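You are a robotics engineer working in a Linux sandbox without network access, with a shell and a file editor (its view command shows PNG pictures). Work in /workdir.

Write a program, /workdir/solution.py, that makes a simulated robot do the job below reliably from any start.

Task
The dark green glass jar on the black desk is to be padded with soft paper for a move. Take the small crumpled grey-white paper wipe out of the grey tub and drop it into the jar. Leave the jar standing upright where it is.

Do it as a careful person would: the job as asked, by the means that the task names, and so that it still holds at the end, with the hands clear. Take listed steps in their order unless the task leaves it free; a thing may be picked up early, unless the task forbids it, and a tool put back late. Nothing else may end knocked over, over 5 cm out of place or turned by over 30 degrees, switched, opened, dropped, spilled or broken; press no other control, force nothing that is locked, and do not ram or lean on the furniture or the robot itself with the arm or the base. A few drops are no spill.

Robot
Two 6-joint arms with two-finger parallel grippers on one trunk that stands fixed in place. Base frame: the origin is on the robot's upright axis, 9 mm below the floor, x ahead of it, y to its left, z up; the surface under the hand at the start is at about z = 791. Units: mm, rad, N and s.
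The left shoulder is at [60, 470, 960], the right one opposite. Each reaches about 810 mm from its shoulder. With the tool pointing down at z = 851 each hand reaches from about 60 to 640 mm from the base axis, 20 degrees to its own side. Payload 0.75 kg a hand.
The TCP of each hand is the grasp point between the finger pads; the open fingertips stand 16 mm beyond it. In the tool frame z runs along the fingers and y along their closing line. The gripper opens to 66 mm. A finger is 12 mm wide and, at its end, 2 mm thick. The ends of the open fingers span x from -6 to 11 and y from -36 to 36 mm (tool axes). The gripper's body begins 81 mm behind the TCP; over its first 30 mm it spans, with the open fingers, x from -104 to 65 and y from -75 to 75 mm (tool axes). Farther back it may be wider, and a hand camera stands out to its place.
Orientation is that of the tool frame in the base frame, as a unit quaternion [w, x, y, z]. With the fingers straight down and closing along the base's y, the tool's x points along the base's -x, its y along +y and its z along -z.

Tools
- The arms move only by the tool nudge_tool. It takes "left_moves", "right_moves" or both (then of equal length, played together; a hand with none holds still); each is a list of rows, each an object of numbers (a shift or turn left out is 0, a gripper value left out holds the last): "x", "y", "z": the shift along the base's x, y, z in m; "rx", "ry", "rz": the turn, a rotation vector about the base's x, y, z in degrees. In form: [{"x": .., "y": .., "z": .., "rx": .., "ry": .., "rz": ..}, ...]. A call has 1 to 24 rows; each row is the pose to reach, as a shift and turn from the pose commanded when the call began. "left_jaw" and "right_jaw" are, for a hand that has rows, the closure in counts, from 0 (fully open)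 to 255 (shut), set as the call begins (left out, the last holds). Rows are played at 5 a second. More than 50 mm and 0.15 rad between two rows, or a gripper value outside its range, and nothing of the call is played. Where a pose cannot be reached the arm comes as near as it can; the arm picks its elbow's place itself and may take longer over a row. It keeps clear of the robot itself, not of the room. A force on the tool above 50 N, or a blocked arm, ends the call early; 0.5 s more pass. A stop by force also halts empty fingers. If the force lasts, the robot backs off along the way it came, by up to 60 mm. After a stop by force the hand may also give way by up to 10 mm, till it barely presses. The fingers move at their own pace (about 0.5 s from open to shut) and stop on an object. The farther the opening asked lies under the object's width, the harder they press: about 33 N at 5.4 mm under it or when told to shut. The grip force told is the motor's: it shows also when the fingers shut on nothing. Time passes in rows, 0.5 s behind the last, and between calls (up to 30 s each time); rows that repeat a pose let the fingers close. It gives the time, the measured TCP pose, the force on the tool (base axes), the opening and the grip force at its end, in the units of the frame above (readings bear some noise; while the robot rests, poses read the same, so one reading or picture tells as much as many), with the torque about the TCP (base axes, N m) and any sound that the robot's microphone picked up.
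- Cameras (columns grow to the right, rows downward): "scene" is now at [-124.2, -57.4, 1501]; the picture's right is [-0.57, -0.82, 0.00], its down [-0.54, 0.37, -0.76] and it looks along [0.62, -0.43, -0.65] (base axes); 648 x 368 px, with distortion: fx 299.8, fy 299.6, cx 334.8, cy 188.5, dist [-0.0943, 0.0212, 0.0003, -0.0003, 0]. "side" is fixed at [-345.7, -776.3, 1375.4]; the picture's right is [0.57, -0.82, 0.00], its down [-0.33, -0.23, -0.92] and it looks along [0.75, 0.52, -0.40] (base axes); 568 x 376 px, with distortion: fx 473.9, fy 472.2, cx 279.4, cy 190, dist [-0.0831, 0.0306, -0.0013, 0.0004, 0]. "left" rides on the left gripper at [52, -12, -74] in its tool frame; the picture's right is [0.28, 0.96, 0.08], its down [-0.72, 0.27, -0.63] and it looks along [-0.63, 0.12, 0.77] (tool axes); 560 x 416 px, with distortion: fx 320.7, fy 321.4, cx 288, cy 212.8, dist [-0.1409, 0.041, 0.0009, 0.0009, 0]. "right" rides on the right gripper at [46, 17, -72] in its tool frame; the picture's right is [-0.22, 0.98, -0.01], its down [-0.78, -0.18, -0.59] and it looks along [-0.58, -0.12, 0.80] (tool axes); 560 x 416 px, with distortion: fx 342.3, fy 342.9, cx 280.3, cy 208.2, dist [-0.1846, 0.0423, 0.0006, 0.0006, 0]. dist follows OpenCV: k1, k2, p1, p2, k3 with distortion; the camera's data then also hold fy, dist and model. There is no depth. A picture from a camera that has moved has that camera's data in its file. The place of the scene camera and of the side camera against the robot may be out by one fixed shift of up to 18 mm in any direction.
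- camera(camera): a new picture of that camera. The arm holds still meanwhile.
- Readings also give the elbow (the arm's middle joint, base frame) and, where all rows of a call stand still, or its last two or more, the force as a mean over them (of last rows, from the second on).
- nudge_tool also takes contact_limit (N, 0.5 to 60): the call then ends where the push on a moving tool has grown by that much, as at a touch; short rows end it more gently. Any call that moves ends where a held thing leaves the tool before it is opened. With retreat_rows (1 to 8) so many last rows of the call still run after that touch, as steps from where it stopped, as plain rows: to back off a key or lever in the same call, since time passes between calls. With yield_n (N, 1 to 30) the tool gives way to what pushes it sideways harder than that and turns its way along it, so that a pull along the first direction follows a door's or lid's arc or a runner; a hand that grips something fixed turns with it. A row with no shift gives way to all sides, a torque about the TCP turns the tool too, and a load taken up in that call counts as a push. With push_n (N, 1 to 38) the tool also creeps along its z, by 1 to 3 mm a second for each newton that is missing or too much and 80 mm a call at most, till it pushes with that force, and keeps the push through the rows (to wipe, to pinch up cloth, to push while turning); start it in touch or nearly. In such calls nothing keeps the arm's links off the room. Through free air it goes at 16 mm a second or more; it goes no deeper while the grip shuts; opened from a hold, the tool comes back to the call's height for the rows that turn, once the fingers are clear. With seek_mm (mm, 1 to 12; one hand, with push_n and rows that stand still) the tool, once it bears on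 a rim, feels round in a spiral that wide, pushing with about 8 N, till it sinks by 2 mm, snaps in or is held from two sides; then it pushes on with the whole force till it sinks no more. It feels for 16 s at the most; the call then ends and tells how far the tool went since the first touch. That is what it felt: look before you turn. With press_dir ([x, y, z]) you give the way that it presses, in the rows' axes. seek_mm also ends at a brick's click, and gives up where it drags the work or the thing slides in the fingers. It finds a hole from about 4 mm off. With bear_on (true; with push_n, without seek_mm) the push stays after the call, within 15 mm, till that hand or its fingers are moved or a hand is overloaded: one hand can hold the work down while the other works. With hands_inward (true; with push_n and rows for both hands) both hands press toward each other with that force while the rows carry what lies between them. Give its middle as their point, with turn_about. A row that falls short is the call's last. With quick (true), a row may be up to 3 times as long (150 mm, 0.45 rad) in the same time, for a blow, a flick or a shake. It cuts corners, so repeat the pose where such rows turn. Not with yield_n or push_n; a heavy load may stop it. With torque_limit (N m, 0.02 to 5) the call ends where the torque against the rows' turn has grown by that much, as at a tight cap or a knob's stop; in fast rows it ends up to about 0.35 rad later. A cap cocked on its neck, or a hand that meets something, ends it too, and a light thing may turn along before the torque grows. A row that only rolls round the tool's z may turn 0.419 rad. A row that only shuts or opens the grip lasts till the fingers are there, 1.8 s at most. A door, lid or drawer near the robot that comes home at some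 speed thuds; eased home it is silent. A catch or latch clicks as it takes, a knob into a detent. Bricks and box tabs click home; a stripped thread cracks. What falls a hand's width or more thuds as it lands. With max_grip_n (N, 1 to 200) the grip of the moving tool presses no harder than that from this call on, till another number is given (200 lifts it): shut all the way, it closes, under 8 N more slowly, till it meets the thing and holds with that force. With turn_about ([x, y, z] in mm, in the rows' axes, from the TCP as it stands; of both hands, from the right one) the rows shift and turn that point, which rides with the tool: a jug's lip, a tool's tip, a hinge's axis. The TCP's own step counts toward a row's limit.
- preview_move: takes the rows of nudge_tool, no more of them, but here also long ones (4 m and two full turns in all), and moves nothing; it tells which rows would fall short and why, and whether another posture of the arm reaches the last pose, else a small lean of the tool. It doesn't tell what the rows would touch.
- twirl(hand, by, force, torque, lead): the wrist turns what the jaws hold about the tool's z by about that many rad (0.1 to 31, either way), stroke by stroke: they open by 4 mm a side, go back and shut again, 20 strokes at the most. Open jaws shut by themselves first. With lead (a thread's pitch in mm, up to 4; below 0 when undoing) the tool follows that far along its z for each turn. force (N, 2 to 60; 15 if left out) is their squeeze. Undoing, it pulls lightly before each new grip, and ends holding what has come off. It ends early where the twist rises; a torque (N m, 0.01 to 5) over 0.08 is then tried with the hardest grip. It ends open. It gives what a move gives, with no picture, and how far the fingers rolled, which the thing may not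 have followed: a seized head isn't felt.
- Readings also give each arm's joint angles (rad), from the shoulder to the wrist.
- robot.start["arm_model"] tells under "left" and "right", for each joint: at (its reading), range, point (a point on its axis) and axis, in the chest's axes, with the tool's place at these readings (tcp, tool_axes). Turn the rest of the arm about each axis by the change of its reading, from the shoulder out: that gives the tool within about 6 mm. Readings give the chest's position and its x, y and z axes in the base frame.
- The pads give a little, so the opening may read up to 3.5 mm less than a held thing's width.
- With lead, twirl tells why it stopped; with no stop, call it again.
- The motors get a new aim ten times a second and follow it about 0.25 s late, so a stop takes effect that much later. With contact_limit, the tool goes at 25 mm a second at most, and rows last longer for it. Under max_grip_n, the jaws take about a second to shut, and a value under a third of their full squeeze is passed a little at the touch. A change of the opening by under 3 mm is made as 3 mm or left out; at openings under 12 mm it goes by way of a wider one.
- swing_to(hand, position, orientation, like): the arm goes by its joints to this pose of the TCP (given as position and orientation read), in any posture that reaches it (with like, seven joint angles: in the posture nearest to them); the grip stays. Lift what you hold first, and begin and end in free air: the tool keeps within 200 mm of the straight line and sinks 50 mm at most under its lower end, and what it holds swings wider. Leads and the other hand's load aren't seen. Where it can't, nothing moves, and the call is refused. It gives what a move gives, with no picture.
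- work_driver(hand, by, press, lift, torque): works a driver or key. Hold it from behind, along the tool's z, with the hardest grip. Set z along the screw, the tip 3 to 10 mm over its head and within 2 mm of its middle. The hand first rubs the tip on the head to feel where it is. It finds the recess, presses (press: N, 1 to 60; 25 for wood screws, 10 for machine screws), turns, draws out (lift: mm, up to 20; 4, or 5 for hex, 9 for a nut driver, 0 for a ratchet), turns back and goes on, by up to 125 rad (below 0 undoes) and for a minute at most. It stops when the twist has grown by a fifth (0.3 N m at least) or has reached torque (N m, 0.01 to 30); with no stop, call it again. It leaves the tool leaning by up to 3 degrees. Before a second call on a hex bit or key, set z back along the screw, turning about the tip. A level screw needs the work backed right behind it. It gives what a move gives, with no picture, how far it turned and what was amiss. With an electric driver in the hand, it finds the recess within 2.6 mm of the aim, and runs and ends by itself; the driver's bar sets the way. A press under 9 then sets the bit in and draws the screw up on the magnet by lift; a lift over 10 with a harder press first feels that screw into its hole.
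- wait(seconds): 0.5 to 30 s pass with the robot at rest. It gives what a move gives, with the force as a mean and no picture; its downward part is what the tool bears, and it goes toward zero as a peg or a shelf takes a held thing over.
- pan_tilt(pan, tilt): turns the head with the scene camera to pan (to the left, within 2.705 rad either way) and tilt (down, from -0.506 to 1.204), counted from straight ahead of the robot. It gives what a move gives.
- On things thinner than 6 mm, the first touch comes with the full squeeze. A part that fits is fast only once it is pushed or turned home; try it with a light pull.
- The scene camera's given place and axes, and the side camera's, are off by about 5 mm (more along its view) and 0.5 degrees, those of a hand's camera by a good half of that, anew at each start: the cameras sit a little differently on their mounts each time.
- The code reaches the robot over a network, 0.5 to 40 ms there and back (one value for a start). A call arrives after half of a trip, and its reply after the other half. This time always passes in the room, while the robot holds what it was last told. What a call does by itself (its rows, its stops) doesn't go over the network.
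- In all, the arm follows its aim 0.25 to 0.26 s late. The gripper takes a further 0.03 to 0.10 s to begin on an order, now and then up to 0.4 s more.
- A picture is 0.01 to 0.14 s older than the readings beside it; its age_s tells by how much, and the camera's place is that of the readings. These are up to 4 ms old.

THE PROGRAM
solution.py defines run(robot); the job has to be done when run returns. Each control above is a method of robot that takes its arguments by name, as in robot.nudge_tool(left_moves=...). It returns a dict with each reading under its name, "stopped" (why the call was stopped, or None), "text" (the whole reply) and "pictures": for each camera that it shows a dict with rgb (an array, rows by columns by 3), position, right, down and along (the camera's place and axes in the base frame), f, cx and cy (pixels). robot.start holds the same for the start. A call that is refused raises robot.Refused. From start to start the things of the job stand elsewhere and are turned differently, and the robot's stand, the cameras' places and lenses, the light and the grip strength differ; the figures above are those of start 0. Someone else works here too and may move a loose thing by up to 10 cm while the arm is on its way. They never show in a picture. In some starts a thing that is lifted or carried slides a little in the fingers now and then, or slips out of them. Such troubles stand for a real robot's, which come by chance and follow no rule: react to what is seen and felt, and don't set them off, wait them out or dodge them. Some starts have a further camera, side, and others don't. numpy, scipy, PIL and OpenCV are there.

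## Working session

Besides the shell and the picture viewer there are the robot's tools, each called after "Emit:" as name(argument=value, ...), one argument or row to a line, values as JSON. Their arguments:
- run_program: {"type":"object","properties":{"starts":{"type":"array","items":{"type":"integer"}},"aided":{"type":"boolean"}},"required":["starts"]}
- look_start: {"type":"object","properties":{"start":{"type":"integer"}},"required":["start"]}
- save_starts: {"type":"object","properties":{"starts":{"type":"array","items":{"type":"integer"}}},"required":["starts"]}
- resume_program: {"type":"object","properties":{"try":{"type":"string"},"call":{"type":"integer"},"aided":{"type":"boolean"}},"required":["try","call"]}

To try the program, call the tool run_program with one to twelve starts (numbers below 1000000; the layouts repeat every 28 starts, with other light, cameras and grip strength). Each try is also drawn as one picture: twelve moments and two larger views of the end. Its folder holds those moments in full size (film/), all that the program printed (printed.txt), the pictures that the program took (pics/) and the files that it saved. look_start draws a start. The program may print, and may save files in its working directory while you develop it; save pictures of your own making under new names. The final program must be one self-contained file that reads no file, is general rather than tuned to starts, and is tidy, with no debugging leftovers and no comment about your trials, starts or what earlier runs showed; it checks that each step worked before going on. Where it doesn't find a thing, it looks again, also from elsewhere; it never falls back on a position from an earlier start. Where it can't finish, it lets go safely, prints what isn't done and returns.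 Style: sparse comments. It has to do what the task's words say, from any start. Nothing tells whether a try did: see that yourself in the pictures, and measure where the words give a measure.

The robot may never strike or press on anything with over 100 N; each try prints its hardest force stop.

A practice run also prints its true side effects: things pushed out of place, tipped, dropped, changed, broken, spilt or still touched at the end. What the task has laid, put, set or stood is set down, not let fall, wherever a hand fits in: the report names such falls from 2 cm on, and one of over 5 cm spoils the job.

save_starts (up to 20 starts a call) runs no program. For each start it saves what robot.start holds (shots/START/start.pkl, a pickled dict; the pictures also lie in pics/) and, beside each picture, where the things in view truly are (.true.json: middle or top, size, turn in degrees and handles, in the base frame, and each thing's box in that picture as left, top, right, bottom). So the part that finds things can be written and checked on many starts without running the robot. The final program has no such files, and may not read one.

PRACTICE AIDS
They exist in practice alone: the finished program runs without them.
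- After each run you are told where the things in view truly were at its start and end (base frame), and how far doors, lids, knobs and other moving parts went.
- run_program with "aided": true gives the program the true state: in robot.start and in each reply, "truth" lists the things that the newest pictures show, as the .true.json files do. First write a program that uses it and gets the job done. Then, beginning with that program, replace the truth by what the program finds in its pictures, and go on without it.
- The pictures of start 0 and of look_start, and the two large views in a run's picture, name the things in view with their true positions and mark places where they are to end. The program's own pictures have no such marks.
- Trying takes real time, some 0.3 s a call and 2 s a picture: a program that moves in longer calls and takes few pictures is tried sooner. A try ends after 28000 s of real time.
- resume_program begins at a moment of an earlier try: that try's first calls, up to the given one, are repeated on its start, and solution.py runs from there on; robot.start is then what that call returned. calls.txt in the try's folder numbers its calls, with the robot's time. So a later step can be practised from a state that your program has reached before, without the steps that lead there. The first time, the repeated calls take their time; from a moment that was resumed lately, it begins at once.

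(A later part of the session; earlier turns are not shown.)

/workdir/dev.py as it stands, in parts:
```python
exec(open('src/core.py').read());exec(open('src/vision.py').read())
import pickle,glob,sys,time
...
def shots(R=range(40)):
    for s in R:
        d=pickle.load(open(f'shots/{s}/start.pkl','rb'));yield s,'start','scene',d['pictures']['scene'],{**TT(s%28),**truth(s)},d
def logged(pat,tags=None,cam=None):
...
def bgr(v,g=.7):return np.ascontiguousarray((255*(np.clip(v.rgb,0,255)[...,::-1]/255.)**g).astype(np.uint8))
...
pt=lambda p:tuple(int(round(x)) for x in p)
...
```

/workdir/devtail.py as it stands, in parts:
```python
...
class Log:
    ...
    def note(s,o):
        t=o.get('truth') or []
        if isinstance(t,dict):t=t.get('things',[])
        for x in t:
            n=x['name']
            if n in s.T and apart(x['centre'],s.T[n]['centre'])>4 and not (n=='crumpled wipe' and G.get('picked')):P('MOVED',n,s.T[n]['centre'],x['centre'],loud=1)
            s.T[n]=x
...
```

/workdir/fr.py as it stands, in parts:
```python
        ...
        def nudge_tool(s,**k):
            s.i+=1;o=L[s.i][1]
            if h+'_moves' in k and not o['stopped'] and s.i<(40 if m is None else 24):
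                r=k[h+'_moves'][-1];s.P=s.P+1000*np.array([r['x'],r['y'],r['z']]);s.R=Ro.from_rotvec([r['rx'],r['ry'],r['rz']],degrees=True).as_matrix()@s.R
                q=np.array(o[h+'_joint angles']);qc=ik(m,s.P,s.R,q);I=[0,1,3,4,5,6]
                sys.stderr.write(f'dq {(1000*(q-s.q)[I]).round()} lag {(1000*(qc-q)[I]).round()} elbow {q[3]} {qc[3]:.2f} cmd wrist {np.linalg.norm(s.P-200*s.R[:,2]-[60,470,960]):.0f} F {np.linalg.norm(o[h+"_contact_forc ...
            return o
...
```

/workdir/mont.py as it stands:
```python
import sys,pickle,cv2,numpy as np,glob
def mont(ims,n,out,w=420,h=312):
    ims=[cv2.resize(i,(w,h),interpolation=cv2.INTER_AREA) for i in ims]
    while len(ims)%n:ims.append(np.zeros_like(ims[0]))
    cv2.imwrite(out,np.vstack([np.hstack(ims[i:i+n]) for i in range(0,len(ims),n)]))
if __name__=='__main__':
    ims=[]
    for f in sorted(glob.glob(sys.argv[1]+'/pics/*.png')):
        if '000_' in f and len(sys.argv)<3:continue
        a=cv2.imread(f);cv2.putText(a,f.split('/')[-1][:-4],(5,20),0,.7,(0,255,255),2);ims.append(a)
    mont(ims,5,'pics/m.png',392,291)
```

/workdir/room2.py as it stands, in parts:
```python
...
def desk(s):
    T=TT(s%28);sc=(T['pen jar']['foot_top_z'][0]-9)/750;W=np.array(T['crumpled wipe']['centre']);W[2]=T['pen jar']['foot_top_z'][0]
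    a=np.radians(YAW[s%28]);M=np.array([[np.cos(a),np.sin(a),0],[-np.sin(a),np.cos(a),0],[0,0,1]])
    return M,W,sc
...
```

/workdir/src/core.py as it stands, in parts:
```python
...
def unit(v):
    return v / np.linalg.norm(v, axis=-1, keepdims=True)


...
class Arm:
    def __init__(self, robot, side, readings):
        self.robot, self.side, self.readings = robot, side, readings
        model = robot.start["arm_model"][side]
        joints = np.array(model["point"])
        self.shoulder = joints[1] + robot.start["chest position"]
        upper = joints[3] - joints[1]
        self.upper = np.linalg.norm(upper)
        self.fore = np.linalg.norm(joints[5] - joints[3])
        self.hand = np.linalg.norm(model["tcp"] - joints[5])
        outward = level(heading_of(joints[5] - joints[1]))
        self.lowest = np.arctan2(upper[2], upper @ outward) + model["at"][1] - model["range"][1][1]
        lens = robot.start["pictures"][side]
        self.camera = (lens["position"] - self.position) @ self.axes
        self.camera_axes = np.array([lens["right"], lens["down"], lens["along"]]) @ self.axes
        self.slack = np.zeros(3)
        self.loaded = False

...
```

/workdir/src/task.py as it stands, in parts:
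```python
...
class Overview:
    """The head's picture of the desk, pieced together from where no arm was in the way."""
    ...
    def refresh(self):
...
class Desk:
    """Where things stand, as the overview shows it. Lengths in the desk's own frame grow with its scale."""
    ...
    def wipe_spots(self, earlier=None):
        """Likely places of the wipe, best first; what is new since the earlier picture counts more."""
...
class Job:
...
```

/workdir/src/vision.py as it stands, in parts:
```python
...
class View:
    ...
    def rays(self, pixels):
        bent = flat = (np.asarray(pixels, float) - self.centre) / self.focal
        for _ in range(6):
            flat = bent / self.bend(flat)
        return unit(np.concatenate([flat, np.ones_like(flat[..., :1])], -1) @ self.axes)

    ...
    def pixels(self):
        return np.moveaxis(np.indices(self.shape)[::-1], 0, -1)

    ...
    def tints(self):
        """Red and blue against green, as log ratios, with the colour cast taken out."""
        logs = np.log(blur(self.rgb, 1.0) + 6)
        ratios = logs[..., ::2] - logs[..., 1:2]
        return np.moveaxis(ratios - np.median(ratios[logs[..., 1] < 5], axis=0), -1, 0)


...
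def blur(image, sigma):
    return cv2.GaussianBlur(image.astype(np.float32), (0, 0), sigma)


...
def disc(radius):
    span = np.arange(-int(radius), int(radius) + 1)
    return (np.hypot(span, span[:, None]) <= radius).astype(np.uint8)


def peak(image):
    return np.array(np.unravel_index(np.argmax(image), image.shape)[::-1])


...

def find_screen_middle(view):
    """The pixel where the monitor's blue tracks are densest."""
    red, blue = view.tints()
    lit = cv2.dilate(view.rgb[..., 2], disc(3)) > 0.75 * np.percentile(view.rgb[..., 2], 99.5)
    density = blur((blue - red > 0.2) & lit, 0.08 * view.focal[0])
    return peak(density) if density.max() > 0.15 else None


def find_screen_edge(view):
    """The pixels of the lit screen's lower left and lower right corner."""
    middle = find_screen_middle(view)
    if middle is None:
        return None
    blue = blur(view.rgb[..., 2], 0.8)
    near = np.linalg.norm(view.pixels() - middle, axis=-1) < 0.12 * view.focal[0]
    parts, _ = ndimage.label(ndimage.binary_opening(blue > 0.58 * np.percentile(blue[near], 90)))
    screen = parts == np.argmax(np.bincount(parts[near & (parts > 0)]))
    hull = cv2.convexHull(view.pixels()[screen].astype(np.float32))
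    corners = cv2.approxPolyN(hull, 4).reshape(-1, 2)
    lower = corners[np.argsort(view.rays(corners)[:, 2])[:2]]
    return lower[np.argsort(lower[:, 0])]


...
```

Emit:
run_program(
  starts=[0,17,19,26],
  aided=true,
)

```text
start 0: the program ran to its end; ended at 32 s after 37 calls; force stops 0; side effects: none; picture: runs/012_start0/film.png
truly, at the start (base frame, mm): crumpled wipe middle [377.0, -635.0, 806.0]; pen jar middle [700.0, -565.0, 854.0], turned 37.0 degrees; grey parts tub middle [343.0, -645.0, 837.0], turned -130.0 degrees; set list middle [603.0, -359.0, 791.0], its own corners [[548.0, -183.0, 791.0], [418.0, -362.0, 793.0], [658.0, -536.0, 791.0], [787.0, -356.0, 791.0]], 100% lying open; coiled data cable middle [558.0, -564.0, 793.0]
truly, at the end (base frame, mm): crumpled wipe middle [377.0, -635.0, 806.0]; pen jar middle [700.0, -565.0, 854.0], turned 37.0 degrees; grey parts tub middle [343.0, -645.0, 837.0], turned -130.0 degrees; computer mouse middle [125.0, -833.0, 810.0], turned -94.0 degrees; note block middle [328.0, -935.0, 832.0], turned -103.0 degrees
6 TROUBLE Trouble('the jar is not in sight')
10 TROUBLE Trouble('the jar is not in sight')
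12 MOVED book [-132.0, -803.0, 756.0] [-135.0, -796.0, 721.0]
12 MOVED book [-135.0, -796.0, 721.0] [-132.0, -803.0, 756.0]
12 MOVED book [-132.0, -803.0, 756.0] [-135.0, -796.0, 721.0]
15 TROUBLE Trouble('the jar is not in sight')
17 MOVED book [-135.0, -796.0, 721.0] [-132.0, -803.0, 756.0]
18 TROUBLE Trouble('the jar is not in sight')
21 MOVED book [-132.0, -803.0, 756.0] [-135.0, -796.0, 721.0]
21 MOVED book [-135.0, -796.0, 721.0] [-132.0, -803.0, 756.0]
21 MOVED book [-132.0, -803.0, 756.0] [-135.0, -796.0, 721.0]
24 TROUBLE Trouble('the jar is not in sight')
26 MOVED book [-135.0, -796.0, 721.0] [-132.0, -803.0, 756.0]
26 TROUBLE Trouble('the jar is not in sight')
28 TROUBLE Trouble('the jar is not in sight')
32 TROUBLE Trouble('the jar is not in sight')
Not done: the wipe has not been put into the jar (the jar is not in sight).

start 17: the program ran to its end; ended at 45 s after 37 calls; force stops 0; side effects: none; picture: runs/012_start17/film.png
truly, at the start (base frame, mm): crumpled wipe middle [435.0, 340.0, 701.0]; pen jar middle [450.0, 759.0, 744.0], turned 79.0 degrees; grey parts tub middle [441.0, 311.0, 727.0], turned -46.0 degrees; set list middle [214.0, 562.0, 689.0], its own corners [[55.0, 529.0, 688.0], [201.0, 400.0, 690.0], [373.0, 594.0, 689.0], [228.0, 723.0, 689.0]], 100% lying open; coiled data cable middle [415.0, 528.0, 690.0]; orange patch cable source plug middle [201.0, 840.0, 1026.0], turned -46.0 degrees; synthesizer high b key middle [93.0, 688.0, 784.0], turned to -0.0 degrees (shut 0.0, open 4.0); computer mouse middle [591.0, 106.0, 705.0], turned 10.0 degrees; synthesizer high a sharp key middle [114.0, 724.0, 793.0], turned to -0.0 degrees (shut 0.0, open 4.0); book middle [527.0, -105.0, 661.0], turned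 46.0 degrees; synthesizer high a key middle [78.0, 704.0, 784.0], turned to -0.0 degrees (shut 0.0, open 4.0); synthesizer volume knob middle [151.0, 783.0, 829.0], turned to 0.0 degrees (shut 0.0, open 270.0)
truly, at the end (base frame, mm): crumpled wipe middle [451.0, 748.0, 709.0]; pen jar middle [450.0, 759.0, 744.0], turned 79.0 degrees; drinking glass middle [350.0, 762.0, 749.0], turned -42.0 degrees; synthesizer tempo knob middle [181.0, 823.0, 869.0], turned to 0.0 degrees (shut 0.0, open 270.0); modular synth pan knob middle [340.0, 883.0, 1019.0], turned to 135.0 degrees (shut 0.0, open 270.0); synthesizer volume knob middle [151.0, 783.0, 829.0], turned to 0.0 degrees (shut 0.0, open 270.0); orange patch cable source plug middle [201.0, 840.0, 1026.0], turned -46.0 degrees; coiled data cable middle [415.0, 528.0, 690.0]; modular synth volume knob middle [342.0, 921.0, 1019.0], turned to 0.0 degrees (shut 0.0, open 270.0); synthesizer high a sharp key middle [114.0, 724.0, 793.0], turned to -0.0 degrees (shut 0.0, open 4.0); green patch cable free plug middle [258.0, 897.0, 1026.0], turned -46.0 degrees; synthesizer spread knob middle [150.0, 854.0, 869.0], turned to 270.0 degrees (shut 0.0, open 270.0); set list middle [214.0, 562.0, 689.0], its own corners [[55.0, 529.0, 688.0], [201.0, 400.0, 690.0], [373.0, 594.0, 689.0], [228.0, 723.0, 689.0]], 100% lying open; modular synth step two knob middle [294.0, 930.0, 1019.0], turned to 135.0 degrees (shut 0.0, open 270.0); synthesizer high g sharp key middle [98.0, 740.0, 793.0], turned to -0.0 degrees (shut 0.0, open 4.0); synthesizer high b key middle [93.0, 688.0, 784.0], turned to -0.0 degrees (shut 0.0, open 4.0)
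truly, parts that move: synthesizer high b key turns from 0 (shut) to 4 (open) degrees: -0 at the start, -0 to -0 on the way, -0 at the end; synthesizer high a sharp key turns from 0 (shut) to 4 (open) degrees: -0 at the start, -0 to -0 on the way, -0 at the end; synthesizer high a key turns from 0 (shut) to 4 (open) degrees: -0 at the start, -0 to -0 on the way, -0 at the end; synthesizer volume knob turns from 0 (shut) to 270 (open) degrees: 0 at the start, 0 to 0 on the way, 0 at the end; modular synth pan knob turns from 0 (shut) to 270 (open) degrees: 135 at the start, 135 to 135 on the way, 135 at the end; synthesizer tempo knob turns from 0 (shut) to 270 (open) degrees: 0 at the start, 0 to 0 on the way, 0 at the end; synthesizer high g sharp key turns from 0 (shut) to 4 (open) degrees: -0 at the start, -0 to -0 on the way, -0 at the end; synthesizer spread knob turns from 0 (shut) to 270 (open) degrees: 270 at the start, 270 to 270 on the way, 270 at the end
The wipe is in the jar.

start 19: the program ran to its end; ended at 298 s after 291 calls; force stops 0; side effects: none; picture: runs/012_start19/film.png
truly, at the start (base frame, mm): crumpled wipe middle [360.0, -192.0, 725.0]; pen jar middle [567.0, 155.0, 767.0], turned -164.0 degrees; synthesizer high b key middle [398.0, 320.0, 809.0], turned to -0.0 degrees (shut 0.0, open 4.0); synthesizer high a sharp key middle [441.0, 328.0, 818.0], turned to -0.0 degrees (shut 0.0, open 4.0); grey parts tub middle [343.0, -215.0, 757.0], turned -94.0 degrees; set list middle [383.0, 137.0, 709.0], its own corners [[248.0, 239.0, 708.0], [248.0, 36.0, 710.0], [519.0, 36.0, 709.0], [519.0, 239.0, 709.0]], 100% lying open; synthesizer high a key middle [400.0, 343.0, 809.0], turned to -0.0 degrees (shut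 0.0, open 4.0); orange patch cable source plug middle [592.0, 340.0, 1062.0], turned -94.0 degrees; synthesizer volume knob middle [513.0, 341.0, 856.0], turned to 0.0 degrees (shut 0.0, open 270.0); synthesizer high g sharp key middle [442.0, 351.0, 818.0], turned to -0.0 degrees (shut 0.0, open 4.0); synthesizer high g key middle [402.0, 366.0, 809.0], turned to -0.0 degrees (shut 0.0, open 4.0); synthesizer tempo knob middle [565.0, 345.0, 897.0], turned to 0.0 degrees (shut 0.0, open 270.0); synthesizer high f sharp key middle [444.0, 374.0, 818.0], turned to -0.0 degrees (shut 0.0, open 4.0); synthesizer high f key middle [403.0, 389.0, 809.0], turned to -0.0 degrees (shut 0.0, open 4.0); synthesizer high e key middle [405.0, 412.0, 809.0], turned to -0.0 degrees (shut 0.0, open 4.0); synthesizer release knob middle [517.0, 401.0, 856.0], turned to 0.0 degrees (shut 0.0, open 270.0)
truly, at the end (base frame, mm): crumpled wipe middle [305.0, -155.0, 724.0]; pen jar middle [567.0, 155.0, 767.0], turned -164.0 degrees; grey parts tub middle [336.0, -208.0, 757.0], turned -97.0 degrees; set list middle [383.0, 137.0, 709.0], its own corners [[248.0, 239.0, 708.0], [248.0, 36.0, 710.0], [519.0, 36.0, 709.0], [519.0, 239.0, 709.0]], 100% lying open; travel flask middle [288.0, -922.0, 1057.0], turned -94.0 degrees; arm lamp arm middle [363.0, -759.0, 1394.0], turned to 0.0 degrees (shut 0.0, open 60.0); note block middle [483.0, -428.0, 747.0], turned -115.0 degrees; computer mouse middle [316.0, -473.0, 727.0], turned -79.0 degrees; laptop enter button middle [382.0, -759.0, 761.0], slid to -0.0 (shut 0.0, open 3.0); arm lamp light switch middle [332.0, -819.0, 750.0], turned to -0.0 degrees (shut 0.0, open 50.0); laptop middle [434.0, -648.0, 753.0], turned -124.0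 degrees; synthesizer high b key middle [398.0, 320.0, 809.0], turned to -0.0 degrees (shut 0.0, open 4.0); book middle [81.0, -589.0, 676.0], turned -5.0 degrees; laptop riser middle [434.0, -648.0, 728.0], turned -124.0 degrees; laptop lid middle [545.0, -723.0, 858.0], turned to 108.1 degrees (shut 0.0, open 108.0)
truly, parts that move: synthesizer high b key turns from 0 (shut) to 4 (open) degrees: -0 at the start, -0 to -0 on the way, -0 at the end; synthesizer high a sharp key turns from 0 (shut) to 4 (open) degrees: -0 at the start, -0 to -0 on the way, -0 at the end; synthesizer high a key turns from 0 (shut) to 4 (open) degrees: -0 at the start, -0 to -0 on the way, -0 at the end; synthesizer volume knob turns from 0 (shut) to 270 (open) degrees: 0 at the start, 0 to 0 on the way, 0 at the end; synthesizer high g sharp key turns from 0 (shut) to 4 (open) degrees: -0 at the start, -0 to -0 on the way, -0 at the end; synthesizer high g key turns from 0 (shut) to 4 (open) degrees: -0 at the start, -0 to -0 on the way, -0 at the end; synthesizer tempo knob turns from 0 (shut) to 270 (open) degrees: 0 at the start, 0 to 0 on the way, 0 at the end; synthesizer high f sharp key turns from 0 (shut) to 4 (open) degrees: -0 at the start, -0 to -0 on the way, -0 at the end
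17 TROUBLE OutOfReach('the left hand cannot get at the wipe')
58 attempt False
83 MOVED grey parts tub [343.0, -215.0, 757.0] [338.0, -210.0, 757.0]
124 TROUBLE Trouble('the jar does not stay in sight')
154 TROUBLE Trouble('the jar does not stay in sight')
182 TROUBLE Trouble('the jar does not stay in sight')
216 TROUBLE Trouble('the jar does not stay in sight')
245 TROUBLE Trouble('the jar does not stay in sight')
283 TROUBLE Trouble('the jar does not stay in sight')
Not done: the wipe has not been put into the jar (the jar does not stay in sight).

start 26: the program ran to its end; ended at 44 s after 35 calls; force stops 0; side effects: none; picture: runs/012_start26/film.png
truly, at the start (base frame, mm): crumpled wipe middle [379.0, -137.0, 784.0]; pen jar middle [640.0, 170.0, 831.0], turned 103.0 degrees; grey parts tub middle [359.0, -167.0, 815.0], turned -90.0 degrees; set list middle [373.0, 211.0, 770.0], its own corners [[220.0, 309.0, 769.0], [237.0, 92.0, 771.0], [526.0, 114.0, 769.0], [509.0, 330.0, 769.0]], 100% lying open; synthesizer high b key middle [374.0, 407.0, 876.0], turned to -0.0 degrees (shut 0.0, open 4.0); synthesizer high a key middle [374.0, 431.0, 876.0], turned to -0.0 degrees (shut 0.0, open 4.0); synthesizer high a sharp key middle [419.0, 419.0, 886.0], turned to -0.0 degrees (shut 0.0, open 4.0); coiled data cable middle [508.0, 28.0, 771.0]; synthesizer high g key middle [374.0, 456.0, 876.0], turned to -0.0 degrees (shut 0.0, open 4.0); synthesizer high g sharp key middle [418.0, 444.0, 886.0], turned to -0.0 degrees (shut 0.0, open 4.0); synthesizer power switch middle [537.0, 409.0, 967.0], turned to -0.0 degrees (shut 0.0, open 50.0); synthesizer volume knob middle [494.0, 438.0, 927.0], turned to 0.0 degrees (shut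 0.0, open 270.0); computer mouse middle [330.0, -384.0, 788.0], turned -99.0 degrees; synthesizer high f sharp key middle [418.0, 469.0, 886.0], turned to -0.0 degrees (shut 0.0, open 4.0); synthesizer high f key middle [374.0, 481.0, 876.0], turned to -0.0 degrees (shut 0.0, open 4.0)
truly, at the end (base frame, mm): crumpled wipe middle [652.0, 177.0, 796.0]; pen jar middle [640.0, 170.0, 831.0], turned 103.0 degrees; synthesizer power switch middle [537.0, 409.0, 967.0], turned to -0.0 degrees (shut 0.0, open 50.0); drinking glass middle [675.0, 263.0, 837.0], turned -85.0 degrees; synthesizer volume knob middle [494.0, 438.0, 927.0], turned to 0.0 degrees (shut 0.0, open 270.0); synthesizer tempo knob middle [549.0, 447.0, 971.0], turned to 0.0 degrees (shut 0.0, open 270.0); coiled data cable middle [508.0, 28.0, 771.0]; set list middle [373.0, 211.0, 770.0], its own corners [[220.0, 309.0, 769.0], [237.0, 92.0, 771.0], [526.0, 114.0, 769.0], [509.0, 330.0, 769.0]], 100% lying open; modular synth power switch middle [640.0, 385.0, 1144.0], turned to -0.0 degrees (shut 0.0, open 50.0); synthesizer high a sharp key middle [419.0, 419.0, 886.0], turned to -0.0 degrees (shut 0.0, open 4.0); synthesizer high b key middle [374.0, 407.0, 876.0], turned to -0.0 degrees (shut 0.0, open 4.0); synthesizer high g sharp key middle [418.0, 444.0, 886.0], turned to -0.0 degrees (shut 0.0, open 4.0); orange patch cable source plug middle [579.0, 444.0, 1147.0], turned -90.0 degrees; modular synth pan knob middle [724.0, 371.0, 1139.0], turned to 135.0 degrees (shut 0.0, open 270.0); synthesizer spread knob middle [549.0, 496.0, 971.0], turned to 270.0 degrees (shut 0.0, open 270.0); synthesizer high a key middle [374.0, 431.0, 876.0], turned to -0.0 degrees (shut 0.0, open 4.0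)
truly, parts that move: synthesizer high b key turns from 0 (shut) to 4 (open) degrees: -0 at the start, -0 to -0 on the way, -0 at the end; synthesizer high a key turns from 0 (shut) to 4 (open) degrees: -0 at the start, -0 to -0 on the way, -0 at the end; synthesizer high a sharp key turns from 0 (shut) to 4 (open) degrees: -0 at the start, -0 to -0 on the way, -0 at the end; synthesizer high g key turns from 0 (shut) to 4 (open) degrees: -0 at the start, -0 to -0 on the way, -0 at the end; synthesizer high g sharp key turns from 0 (shut) to 4 (open) degrees: -0 at the start, -0 to -0 on the way, -0 at the end; synthesizer power switch turns from 0 (shut) to 50 (open) degrees: -0 at the start, -0 to -0 on the way, -0 at the end; synthesizer volume knob turns from 0 (shut) to 270 (open) degrees: 0 at the start, 0 to 0 on the way, 0 at the end; synthesizer high f sharp key turns from 0 (shut) to 4 (open) degrees: -0 at the start, -0 to -0 on the way, -0 at the end
12 MOVED book [106.0, -567.0, 736.0] [99.0, -564.0, 701.0]
12 MOVED book [99.0, -564.0, 701.0] [106.0, -567.0, 736.0]
12 MOVED book [106.0, -567.0, 736.0] [99.0, -564.0, 701.0]
14 MOVED book [99.0, -564.0, 701.0] [106.0, -567.0, 736.0]
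14 MOVED book [106.0, -567.0, 736.0] [99.0, -564.0, 701.0]
14 MOVED book [99.0, -564.0, 701.0] [106.0, -567.0, 736.0]
14 MOVED book [106.0, -567.0, 736.0] [99.0, -564.0, 701.0]
14 MOVED book [99.0, -564.0, 701.0] [106.0, -567.0, 736.0]
14 MOVED book [106.0, -567.0, 736.0] [99.0, -564.0, 701.0]
15 MOVED book [99.0, -564.0, 701.0] [106.0, -567.0, 736.0]
15 MOVED book [106.0, -567.0, 736.0] [99.0, -564.0, 701.0]
15 MOVED book [99.0, -564.0, 701.0] [106.0, -567.0, 736.0]
15 MOVED book [106.0, -567.0, 736.0] [99.0, -564.0, 701.0]
19 MOVED book [99.0, -564.0, 701.0] [106.0, -567.0, 736.0]
19 MOVED book [106.0, -567.0, 736.0] [99.0, -564.0, 701.0]
20 MOVED book [99.0, -564.0, 701.0] [106.0, -567.0, 736.0]
20 MOVED book [106.0, -567.0, 736.0] [99.0, -564.0, 701.0]
20 MOVED book [99.0, -564.0, 701.0] [106.0, -567.0, 736.0]
20 MOVED book [106.0, -567.0, 736.0] [99.0, -564.0, 701.0]
22 MOVED crumpled wipe [379.0, -137.0, 784.0] [379.0, -142.0, 784.0]
22 MOVED book [99.0, -564.0, 701.0] [106.0, -567.0, 736.0]
22 MOVED book [106.0, -567.0, 736.0] [99.0, -564.0, 701.0]
23 MOVED book [99.0, -564.0, 701.0] [106.0, -567.0, 736.0]
23 MOVED book [106.0, -567.0, 736.0] [99.0, -564.0, 701.0]
23 MOVED book [99.0, -564.0, 701.0] [106.0, -567.0, 736.0]
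23 MOVED book [106.0, -567.0, 736.0] [99.0, -564.0, 701.0]
24 MOVED crumpled wipe [378.0, -140.0, 784.0] [374.0, -138.0, 785.0]
24 MOVED grey parts tub [358.0, -170.0, 815.0] [335.0, -182.0, 815.0]
24 MOVED book [99.0, -564.0, 701.0] [106.0, -567.0, 736.0]
24 MOVED book [106.0, -567.0, 736.0] [99.0, -564.0, 701.0]
26 MOVED grey parts tub [335.0, -182.0, 815.0] [331.0, -176.0, 815.0]
26 MOVED book [99.0, -564.0, 701.0] [106.0, -567.0, 736.0]
26 MOVED book [106.0, -567.0, 736.0] [99.0, -564.0, 701.0]
28 MOVED book [99.0, -564.0, 701.0] [106.0, -567.0, 736.0]
28 MOVED book [106.0, -567.0, 736.0] [99.0, -564.0, 701.0]
The wipe is in the jar.
```

```bash
cd /workdir && sed -i "s/if n in s.T and apart/if n in s.T and n!='book' and apart/" devtail.py && cat runs/012_start26/out.txt | grep -v book; echo; head -9 runs/012_start0/out.txt; echo; head -90 runs/012_start19/out.txt | grep -v 'upright\|tub 0\|tub 1'
```

```text
4   mv l [ 260.   466.  1100.1] err [-3.2 -0.6  3.7] F10 g 65.9 0.1 
6   mv r [ 246.  -543.8 1100.1] err [ 2.1 -1.5  2.8] F13 g 65.9 0.1 
6 upright 0.98
6 upright 1.00
6 tub 1.12
6 desk z 767 sc 1.010 in 0.5 jar [ 5.1 -0.1 -2.7] shift [0. 0. 0.] glass [684.7 266.2 766.5]
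6 spots [[-3.0, -5.0, -3.0], [-30.0, 419.0, -3.0], [53.0, 301.0, -3.0], [-19.0, -35.0, -3.0]]
12   mv l [295.5 -33.  990.5] err [ -0.9  -1.4 -11.4] F26 g 65.9 0.2 
12 look True 1 [ 5.4 15.5  1.8] r20.2 m0.3 tool [-93.2  39.9 206.7]
14   mv l [358.7 -23.  940.8] err [ 1.9  1.7 -1.6] F24 g 65.9 0.1 
14 look True 2 [ 6.2 20.9 -7.3] r20.6 m0.7 tool [-71.4 -23.9 174.1]
15   mv l [298.7 -68.2 906.7] err [-0.1  0.4  1.4] F8 g 65.9 0.1 
15 look True 3 [  5.1   1.1 -13.4] r21.5 m1.5 tool [-74.4  42.1 153.4]
15 upright 0.99
15 upright 1.00
15 tub 1.15
15 desk z 755 sc 1.001 in 0.4 jar [ 27.6   9.6 -15.7] shift [ 1.7  7.9 -0.5] glass [696.9 279.9 754.6]
15 pinch [-62.  33.   0.] 66.0 clr 27
19   mv l [ 371.8 -112.9  868.6] err [ 1.2  2.2 -5.3] F7 g 65.9 0.1 
20   mv l [ 376.4 -121.5  807.7] err [ 0.4  3.3 -4. ] F24 g 65.9 0.0 
20 look True 4 [ -5.9  -6.1 -14. ] r21.3 m1.6 tool [  0.6 -15.   39.3]
22 MOVED crumpled wipe [379.0, -137.0, 784.0] [379.0, -142.0, 784.0]
22   mv l [ 372.1 -141.2  786.4] err [ 1.4 -1.5  1.7] F23 g 65.9 0.2 
23   mv l [ 372.1 -141.2  786.4] err [ 0.4 -0.1  1.4] F27 g 65.9 0.1 
23 look True 5 [ -4.2  -3.2 -11.6] r21.1 m1.8 tool [ 6.4  0.1 14.2]
24 MOVED crumpled wipe [378.0, -140.0, 784.0] [374.0, -138.0, 785.0]
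24 MOVED grey parts tub [358.0, -170.0, 815.0] [335.0, -182.0, 815.0]
24 grip 11.6 4.7
26 MOVED grey parts tub [335.0, -182.0, 815.0] [331.0, -176.0, 815.0]
26   mv l [ 360.1 -117.9  872.9] err [ -3.2   0.7 -10.3] F26 g 11.6 4.6 
28   mv l [334.3 -72.6 938.3] err [ 0.8 -2.3  2.1] F21 g 11.6 4.1 
28 release [ -36.   36. -168.] clr 30
33   mv l [550.2 185.  959.9] err [-1.3 -2.  14.5] F10 g 11.6 4.6 
33 jar [ 11.7   5.1 -17.2] 0.13
35   mv l [605.2 185.4 959.9] err [ 4.4 -1.7 -6.2] F20 g 11.6 4.7 
35 jar [ 3.4  0.5 -6.2] 0.52
36   mv l [591.2 176.  955. ] err [ -0.    0.  -12.2] F23 g 11.6 5.4 
36 jar [ 0.3 -0.6 -1.9] 0.59
38   mv l [623.4 175.1 939.6] err [ 3.9 -2.1  6.5] F23 g 11.6 4.2 
38 jar [ 1.9  0.2 -3.2] 0.36
39   mv l [634.8 176.1 918. ] err [ 1.   0.1 -1.3] F7 g 11.6 4.3 
39 jar [ 0.7 -1.9 -4.2] 0.54
39 centred True [ 2.  6. 26.]
41 heard drop thud
41 inside 0.82
42   mv l [625.8 176.  945.4] err [-4.9  2.8 -8.2] F14 g 65.9 0.1 
44   mv l [530.2 184.9 974.9] err [ 0.9 -0.9  6.2] F19 g 65.9 0.0 
44 attempt True
44 end cpu 7

4   mv r [ 117.6 -661.5 1099.8] err [1.6 0.1 1. ] F12 g 66.1 0.1 
6   mv r [ 245.  -545.7 1099.8] err [-1.9 -2.9 -0.2] F12 g 66.1 0.1 
6 upright 0.10
6 TROUBLE Trouble('the jar is not in sight')
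8   mv r [ 117.6 -661.5 1099.8] err [-1.9  1.9  0.5] F13 g 66.1 0.0 
10   mv r [ 171.1 -636.3 1099.8] err [-0.5 -2.9  1.1] F13 g 66.1 0.0 
10 upright 0.10
10 TROUBLE Trouble('the jar is not in sight')
12 MOVED book [-132.0, -803.0, 756.0] [-135.0, -796.0, 721.0]

5   mv l [  -9.   282.3 1099.9] err [1.  4.6 7.2] F5 g 66.0 0.1 
8   mv r [ 178.1 -631.5 1099.9] err [ 1.  -0.4  2.6] F10 g 66.0 0.0 
8 desk z 717 sc 0.944 in -3.6 jar [17.3 10.9  8.6] shift [0. 0. 0.] glass [736.8 184.6 717. ]
8 spots [[18.0, 8.0, 6.0], [-117.0, 427.0, 6.0], [4.0, -22.0, 6.0]]
14   mv l [301.9 -61.3 941. ] err [ 0.1 -0.5 -9.2] F28 g 66.0 0.1 
14 look True 1 [-5.6 -6.   7.7] r19.7 m0.1 tool [-99.9 -11.8 225.4]
16   mv l [334.4 -79.8 887.7] err [-1.6  1.6 -2. ] F28 g 66.0 0.1 
16 look True 2 [-4.3 -1.   4.2] r19.9 m0.4 tool [-70.4 -25.8 180.4]
17   mv l [ 268.9 -118.3  859.2] err [-0.7 -3.3 -2.8] F9 g 66.0 0.0 
17 look True 3 [-1.6 -5.8 -1.7] r19.9 m1.3 tool [-57.9  51.8 160.1]
17 desk z 707 sc 0.935 in -3.6 jar [-0.9  0.9 -2.3] shift [-19.3 -10.1 -10.7] glass [717.  174.4 707.3]
17 pinch [-126.    5.    0.] 66.0 clr -100
17 TROUBLE OutOfReach('the left hand cannot get at the wipe')
20   mv l [ 265.2 -114.7  902.1] err [-3.   4.8 -8.3] F9 g 66.0 0.0 
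24   mv l [  -9.   282.3 1099.9] err [ 3.8 -0.8 32.8] F8 g 66.0 0.1 
24 desk z 707 sc 0.935 in -3.6 jar [-0.8  0.2 -2.3] shift [-19.3 -10.1 -10.7] glass [717.2 173.7 707.3]
24 spots [[-2.0, -9.0, -4.0], [-137.0, 417.0, -4.0], [-16.0, -32.0, -4.0]]
30   mv r [ 257.6 -258.1  931.3] err [-1.  -1.2  3.5] F11 g 66.0 0.0 
30 look True 1 [ 2.3 -4.7 -9.5] r18.6 m0.5 tool [-110.2  -23.5  224.7]
31   mv r [ 319.  -266.3  870.5] err [-1.   0.2 -1. ] F11 g 66.0 0.1 
31 look True 2 [-2.9 -4.1  3.7] r18.4 m0.9 tool [-69.3  25.7 144.2]
32   mv r [ 274.  -199.4  858.7] err [0.7 0.5 0.4] F12 g 66.0 0.1 
32 look True 3 [-5.2 -4.5 -1.5] r18.8 m1.1 tool [-53.5 -52.9 138.3]
32 desk z 708 sc 0.934 in -3.6 jar [-5.2  0.9 -2.1] shift [-21.7  -9.2 -12.4] glass [712.7 174.3 707.5]
32 pinch [43. 10.  0.] 66.0 clr 56
36   mv r [ 350.4 -200.6  822.9] err [-0.8  0.7 -0.5] F12 g 66.0 0.1 
38   mv r [ 348.4 -202.5  762.7] err [ 0.9  0.3 -1. ] F7 g 66.0 0.1 
38 look True 4 [-3.8 -5.9 -0.9] r18.8 m1.1 tool [-0.7 -1.6 38.4]
39   mv r [ 357.1 -197.1  739. ] err [-2.1 -3.9 -1.4] F11 g 66.0 0.1 
40   mv r [ 357.1 -197.1  739. ] err [ 0.8 -0.  -1.4] F12 g 66.0 0.0 
40 look True 5 [-3.7 -5.1 -1. ] r18.8 m1.1 tool [ 3.7  1.1 13.1]
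41 grip 11.6 2.8
43   mv r [ 352.1 -202.1  827.5] err [-4.3 -4.5 -2.2] F9 g 11.6 2.0 
45   mv r [ 310.9 -240.4  882.9] err [3.  1.8 1.8] F14 g 11.6 2.3 
45 pinch [51.  8. -0.] 66.0 clr 21
50   mv r [ 298.6 -175.9  839.6] err [ 1.4  0.6 -0.6] F12 g 11.6 2.8 
52   mv r [ 301.9 -171.8  759.8] err [-1.2 -0.7 -2. ] F7 g 11.6 1.9 
53   mv r [ 302.8 -170.8  739.8] err [-0.8 -1.9 -0.5] F12 g 11.6 2.2 
57   mv r [ 298.7 -176.7  828.2] err [-2.4 -3.4  2.1] F9 g 65.8 0.0 
58   mv r [ 264.7 -218.9  882.9] err [2.7 2.5 2.8] F13 g 65.8 0.0 
58 attempt False
62   mv r [ 178.1 -631.5 1099.9] err [6.2 1.6 2.1] F10 g 65.8 0.1 
62 desk z 708 sc 0.934 in -3.6 jar [-5.4  1.4 -2.1] shift [-21.7  -9.2 -12.4] glass [712.5 174.9 707.5]
62 spots [[-7.0, -12.0, -2.0], [-84.0, 391.0, -2.0], [-2.0, -6.0, -2.0], [36.0, -56.0, -2.0]]
68   mv l [243.2 -70.9 931.5] err [  1.4  -4.1 -12.1] F28 g 66.0 0.1 
68 look True 1 [-6.3 -6.7  3. ] r20.2 m0.3 tool [-83.3  17.5 205.3]
69   mv l [293.9 -75.4 882. ] err [ -0.4  -3.9 -11.6] F17 g 66.0 0.1 
69 look True 2 [-4.1 -6.2  0.3] r20.4 m0.5 tool [-62.4 -27.  159.4]
70   mv l [ 227.4 -115.1  854.3] err [ -0.8   1.1 -13. ] F27 g 66.0 0.1 
70 look True 3 [-4.  -5.4 -2.5] r20.3 m0.6 tool [-55.8  49.9 132. ]
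70 desk z 705 sc 0.932 in -3.6 jar [-1.1  5.5 -4.3] shift [-20.2  -5.  -12.2] glass [716.6 179.  705.5]
70 pinch [-89.  35.   0.] 66.0 clr 9
74   mv l [ 299.7 -143.2  819. ] err [ -2.8   5.  -17. ] F30 g 66.0 0.1 
76   mv l [ 299.9 -157.2  760.1] err [ 0.4 -4.   9.9] F26 g 66.0 0.0 
76 look True 3 [-4.  -5.4 -2.5] r20.3 m0.6 tool [20.8 -1.  45. ]
77   mv l [ 299.9 -168.5  738.3] err [-0.3 -0.3 -1.2] F29 g 66.0 0.0 
77 look True 4 [ -1.6 -10.1  -3.8] r20.5 m0.6 tool [ 4.2  2.5 17.9]
78   mv l [ 302.3 -173.1  737. ] err [-0.6 -1.  -0.6] F31 g 66.0 0.1 
80 grip 14.0 1.2
83 MOVED grey parts tub [343.0, -215.0, 757.0] [338.0, -210.0, 757.0]
83   mv l [ 301.8 -146.5  822.3] err [ -1.8   5.9 -11.8] F21 g 10.8 2.2 
85   mv l [281.7 -94.1 880.7] err [ 3.8 -2.7  5.4] F19 g 9.6 2.5 
85 release [ 20.  36. 180.] clr 35
90   mv l [447.  164.1 902.2] err [-0.2 -2.3  6.1] F16 g 10.6 2.7 
90 jar [32.8  2.3 -3.8] 0.15
92   mv l [501.9 160.6 902.2] err [5.9 0.4 4.1] F20 g 9.8 2.3 
92 jar [-0.6 -2.9 -3.8] 0.31
94   mv l [512.7 151.8 888.2] err [0.1 0.6 2. ] F16 g 10.8 2.5 
94 jar [-5.2 -1.3  4.8] 0.36
96   mv l [543.1 151.2 877. ] err [ 4.1 -0.2  2.6] F23 g 10.8 2.4 
96 jar [-4.4 -0.5  4.8] 0.18
96 centred False [-6.  1. 60.]
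```

```bash
cd /workdir && cat > lp.py <<'EOF'
import sys,pickle,cv2,numpy as np
from mont import mont
# usage: lp.py ncols width run:tags[:slice] ...
ims=[]
for spec in sys.argv[3:]:
    d,tags,*sl=spec.split(':');L=pickle.load(open(f'runs/{d}/log.pkl','rb'));t=0;cur=[]
    for i,(n,k,o) in enumerate(L):
        t=o.get('time',t)
        if n.startswith('camera') and any((n.split(':')[1]+'/'+k['camera']).startswith(x) or x==k['camera'] for x in tags.split(',')):
            p=o['pictures'][k['camera']];a=np.ascontiguousarray((255*(p['rgb'][...,::-1]/255.)**.75).astype(np.uint8))
            cv2.putText(a,'%s #%d t%.0f %s'%(d.split('start')[1],i,t,n.split(':')[1][:8]),(5,405 if a.shape[0]>400 else 25),0,.9,(0,255,255),2);cur.append(a)
    ims+=cur[slice(*[int(x) if x else None for x in sl])] if sl else cur
n=int(sys.argv[1]);w=int(sys.argv[2]);mont(ims,n,'pics/m.png',w,int(w*.72))
EOF
python lp.py 4 440 012_start0:survey:0:3 012_start26:pick 012_start19:pick:2:4 012_start19:jar,centre:0:5
```

```text
(no output)
```

View /workdir/pics/m.png

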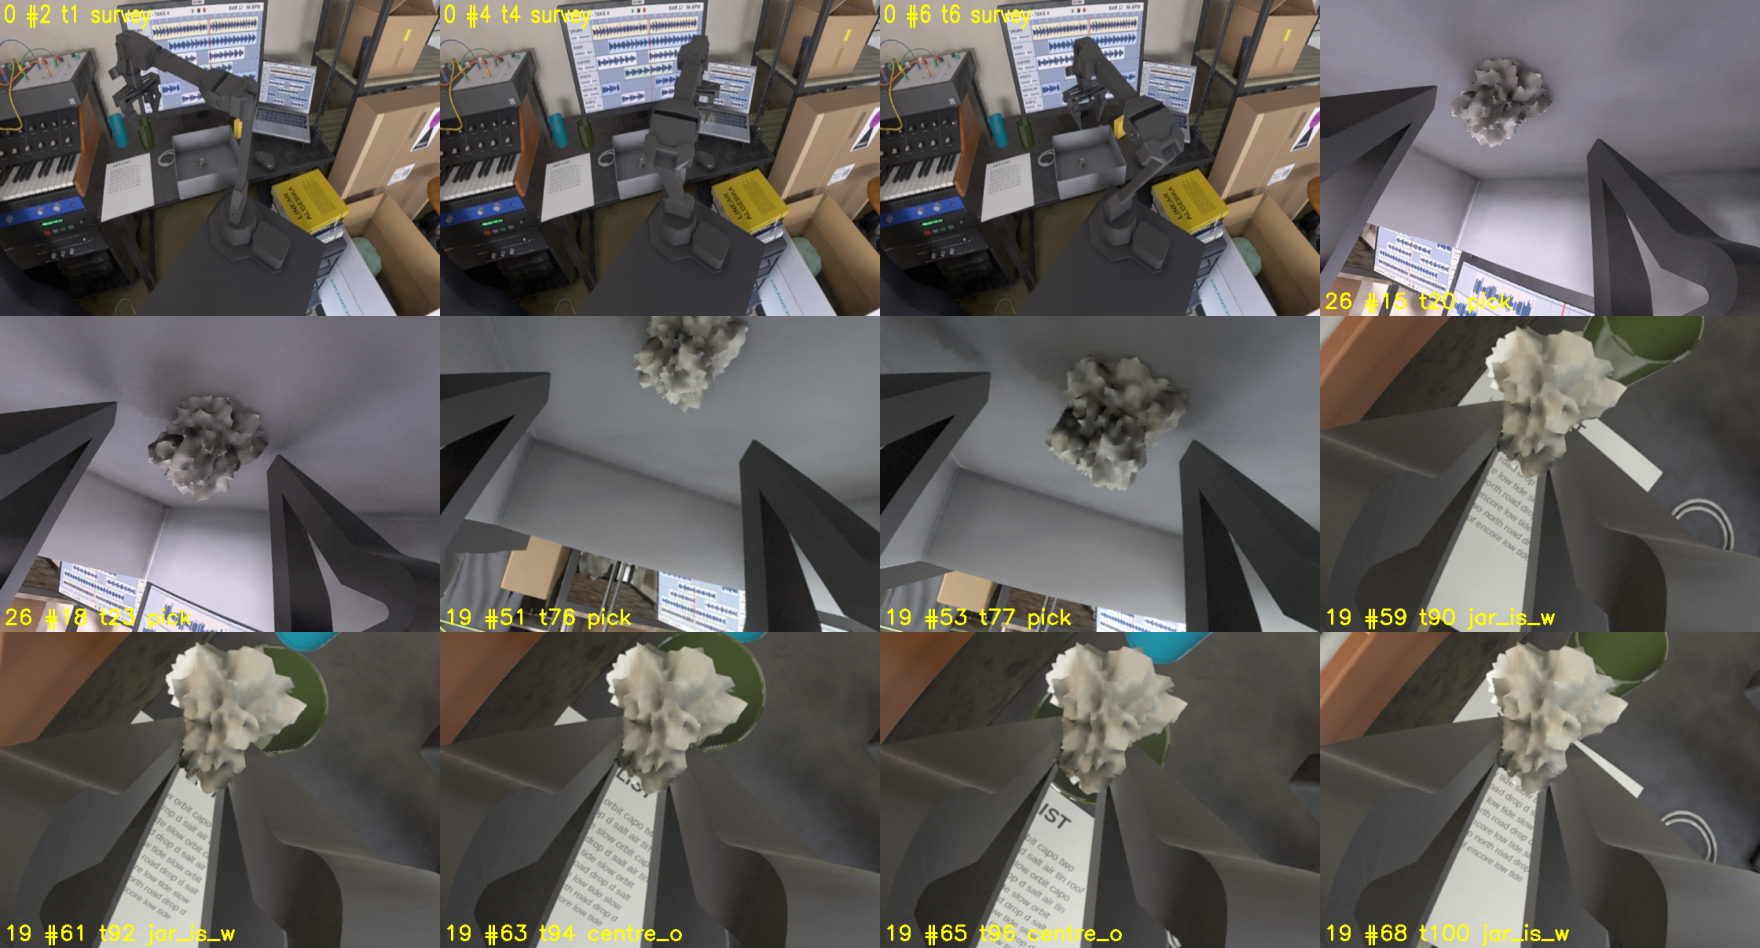

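```bash
cd /workdir && sed -i "1s/.*/exec(open('src\/core.py').read());exec(open('src\/vision.py').read());exec(open('src\/task.py').read())/" dev.py && cat >> dev.py <<'EOF'
class Replay:
    Refused=KeyError
    def __init__(s,run):s.L=pickle.load(open(f'runs/{run}/log.pkl','rb'));s.start=s.L[0][2];s.i=0
    def __getattr__(s,n):
        def f(**k):
            s.i+=1;assert s.L[s.i][0].startswith(n),(s.i,n,s.L[s.i][0]);return s.L[s.i][2]
        return f
def composite(run):
    r=Replay(run);j=Job(r);o=Overview(r,j.arms)
    while r.i+1<len(r.L) and r.L[r.i+1][0].endswith('survey'):
        if r.L[r.i+1][0].startswith('camera'):
            if r.L[r.i][0].startswith('camera'):break
            o.refresh()
        else:j.arms[0].readings.update(r.nudge_tool())
    return o,r.L[r.i][2]['T']
EOF
cat > v7.py <<'EOF'
exec(open('dev.py').read())
ims=[]
for run in sys.argv[1:]:
    o,T=composite(run);v=o.view;im=bgr(v);c=find_screen_edge(v);cv2.line(im,pt(c[0]),pt(c[1]),(0,0,255));ims.append(im)
mont(ims,2,'pics/m.png',648,368)
EOF
python v7.py 012_start0 012_start17
```

```text
(no output)
```

View /workdir/pics/m.png

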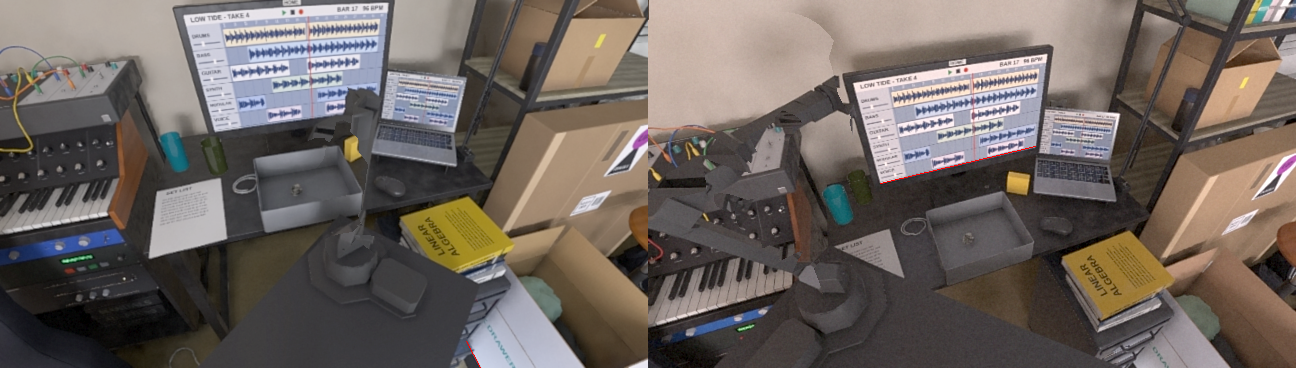

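```bash
cd /workdir && python - <<'EOF'
s=open('src/vision.py').read()
a=s.index('def find_screen_middle');b=s.index('def find_screen_edge')
s=s[:a]+'''def find_screen_middle(view):
    """The pixel where the monitor's blue tracks are densest."""
    red, blue = view.tints()
    brightest, darkest = cv2.dilate(view.rgb[..., 2], disc(3)), cv2.erode(view.rgb[..., 0], disc(6))
    tracks = (blue - red > 0.2) & (brightest > 0.75 * np.percentile(view.rgb[..., 2], 99.5)) & (darkest < 0.6 * brightest)
    density = blur(tracks & (view.rays(view.pixels())[..., 2] > -0.72), 0.08 * view.focal[0])
    return peak(density) if density.max() > 0.15 else None


'''+s[b:]
open('src/vision.py','w').write(s)
EOF
cat > v8.py <<'EOF'
exec(open('dev.py').read())
import itertools
E=[]
for s,tag,c,p,T,rd in itertools.chain(shots(),logged('00[46]*',['s0'],'scene'),logged('012_start0',['survey'],'scene')):
    v=View(p);M,W,sc=desk(s);m=find_screen_middle(v);S=W+sc*M.T@[258,-64,315]
    E.append((s,round(np.degrees(np.arccos(v.rays(m)@unit(S-v.origin)))) if m is not None else 99))
print(sorted(E,key=lambda e:-e[1])[:8])
o,T=composite('012_start0');d=Desk(o.view);print(d.z,d.scale,np.degrees(d.inward),d.mouth,d.wipe_spots())
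L=pickle.load(open('runs/012_start19/log.pkl','rb'))
for i in range(53,60):
    n,k,o=L[i];print(i,n,o.get('left_position'),o.get('left_opening'),o['T']['crumpled wipe']['centre'],o['T']['grey parts tub']['centre'])
rd=dict(L[0][2]);rd.update({k:v for k,v in L[58][2].items() if k!='pictures'});a=Arm(Replay('012_start19'),'left',dict(L[0][2]));a.readings=rd;print((L[59][2]['T']['crumpled wipe']['centre']-a.position)@a.axes)
EOF
python v8.py
```

```text
[(5, 23), (38, 22), (18, 14), (14, 13), (82, 13), (19, 12), (34, 12), (35, 12)]
790.5000000000002 1.0420000000000003 -39.09718504125752 [ 747.8 -578.9  919.2] [array([ 404.7, -648.6,  804.5])]
53 camera:pick None None [304.0, -166.0, 724.0] [343.0, -215.0, 757.0]
54 nudge_tool:pick [301.7, -174.1, 736.4] 66.0 [304.0, -166.0, 724.0] [343.0, -215.0, 757.0]
55 nudge_tool:pick [302.7, -175.4, 737.1] 14.0 [302.0, -164.0, 724.0] [343.0, -215.0, 757.0]
56 nudge_tool:pick [300.0, -140.6, 810.5] 10.8 [300.0, -129.0, 798.0] [338.0, -210.0, 757.0]
57 nudge_tool:pick [285.5, -96.8, 886.1] 9.6 [286.0, -86.0, 874.0] [338.0, -210.0, 757.0]
58 nudge_tool:drop [446.8, 161.8, 908.3] 10.6 [462.0, 167.0, 914.0] [338.0, -210.0, 757.0]
59 camera:jar_is_where_planned None None [462.0, 167.0, 914.0] [338.0, -210.0, 757.0]
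[16.6 -0.   3.8]
```

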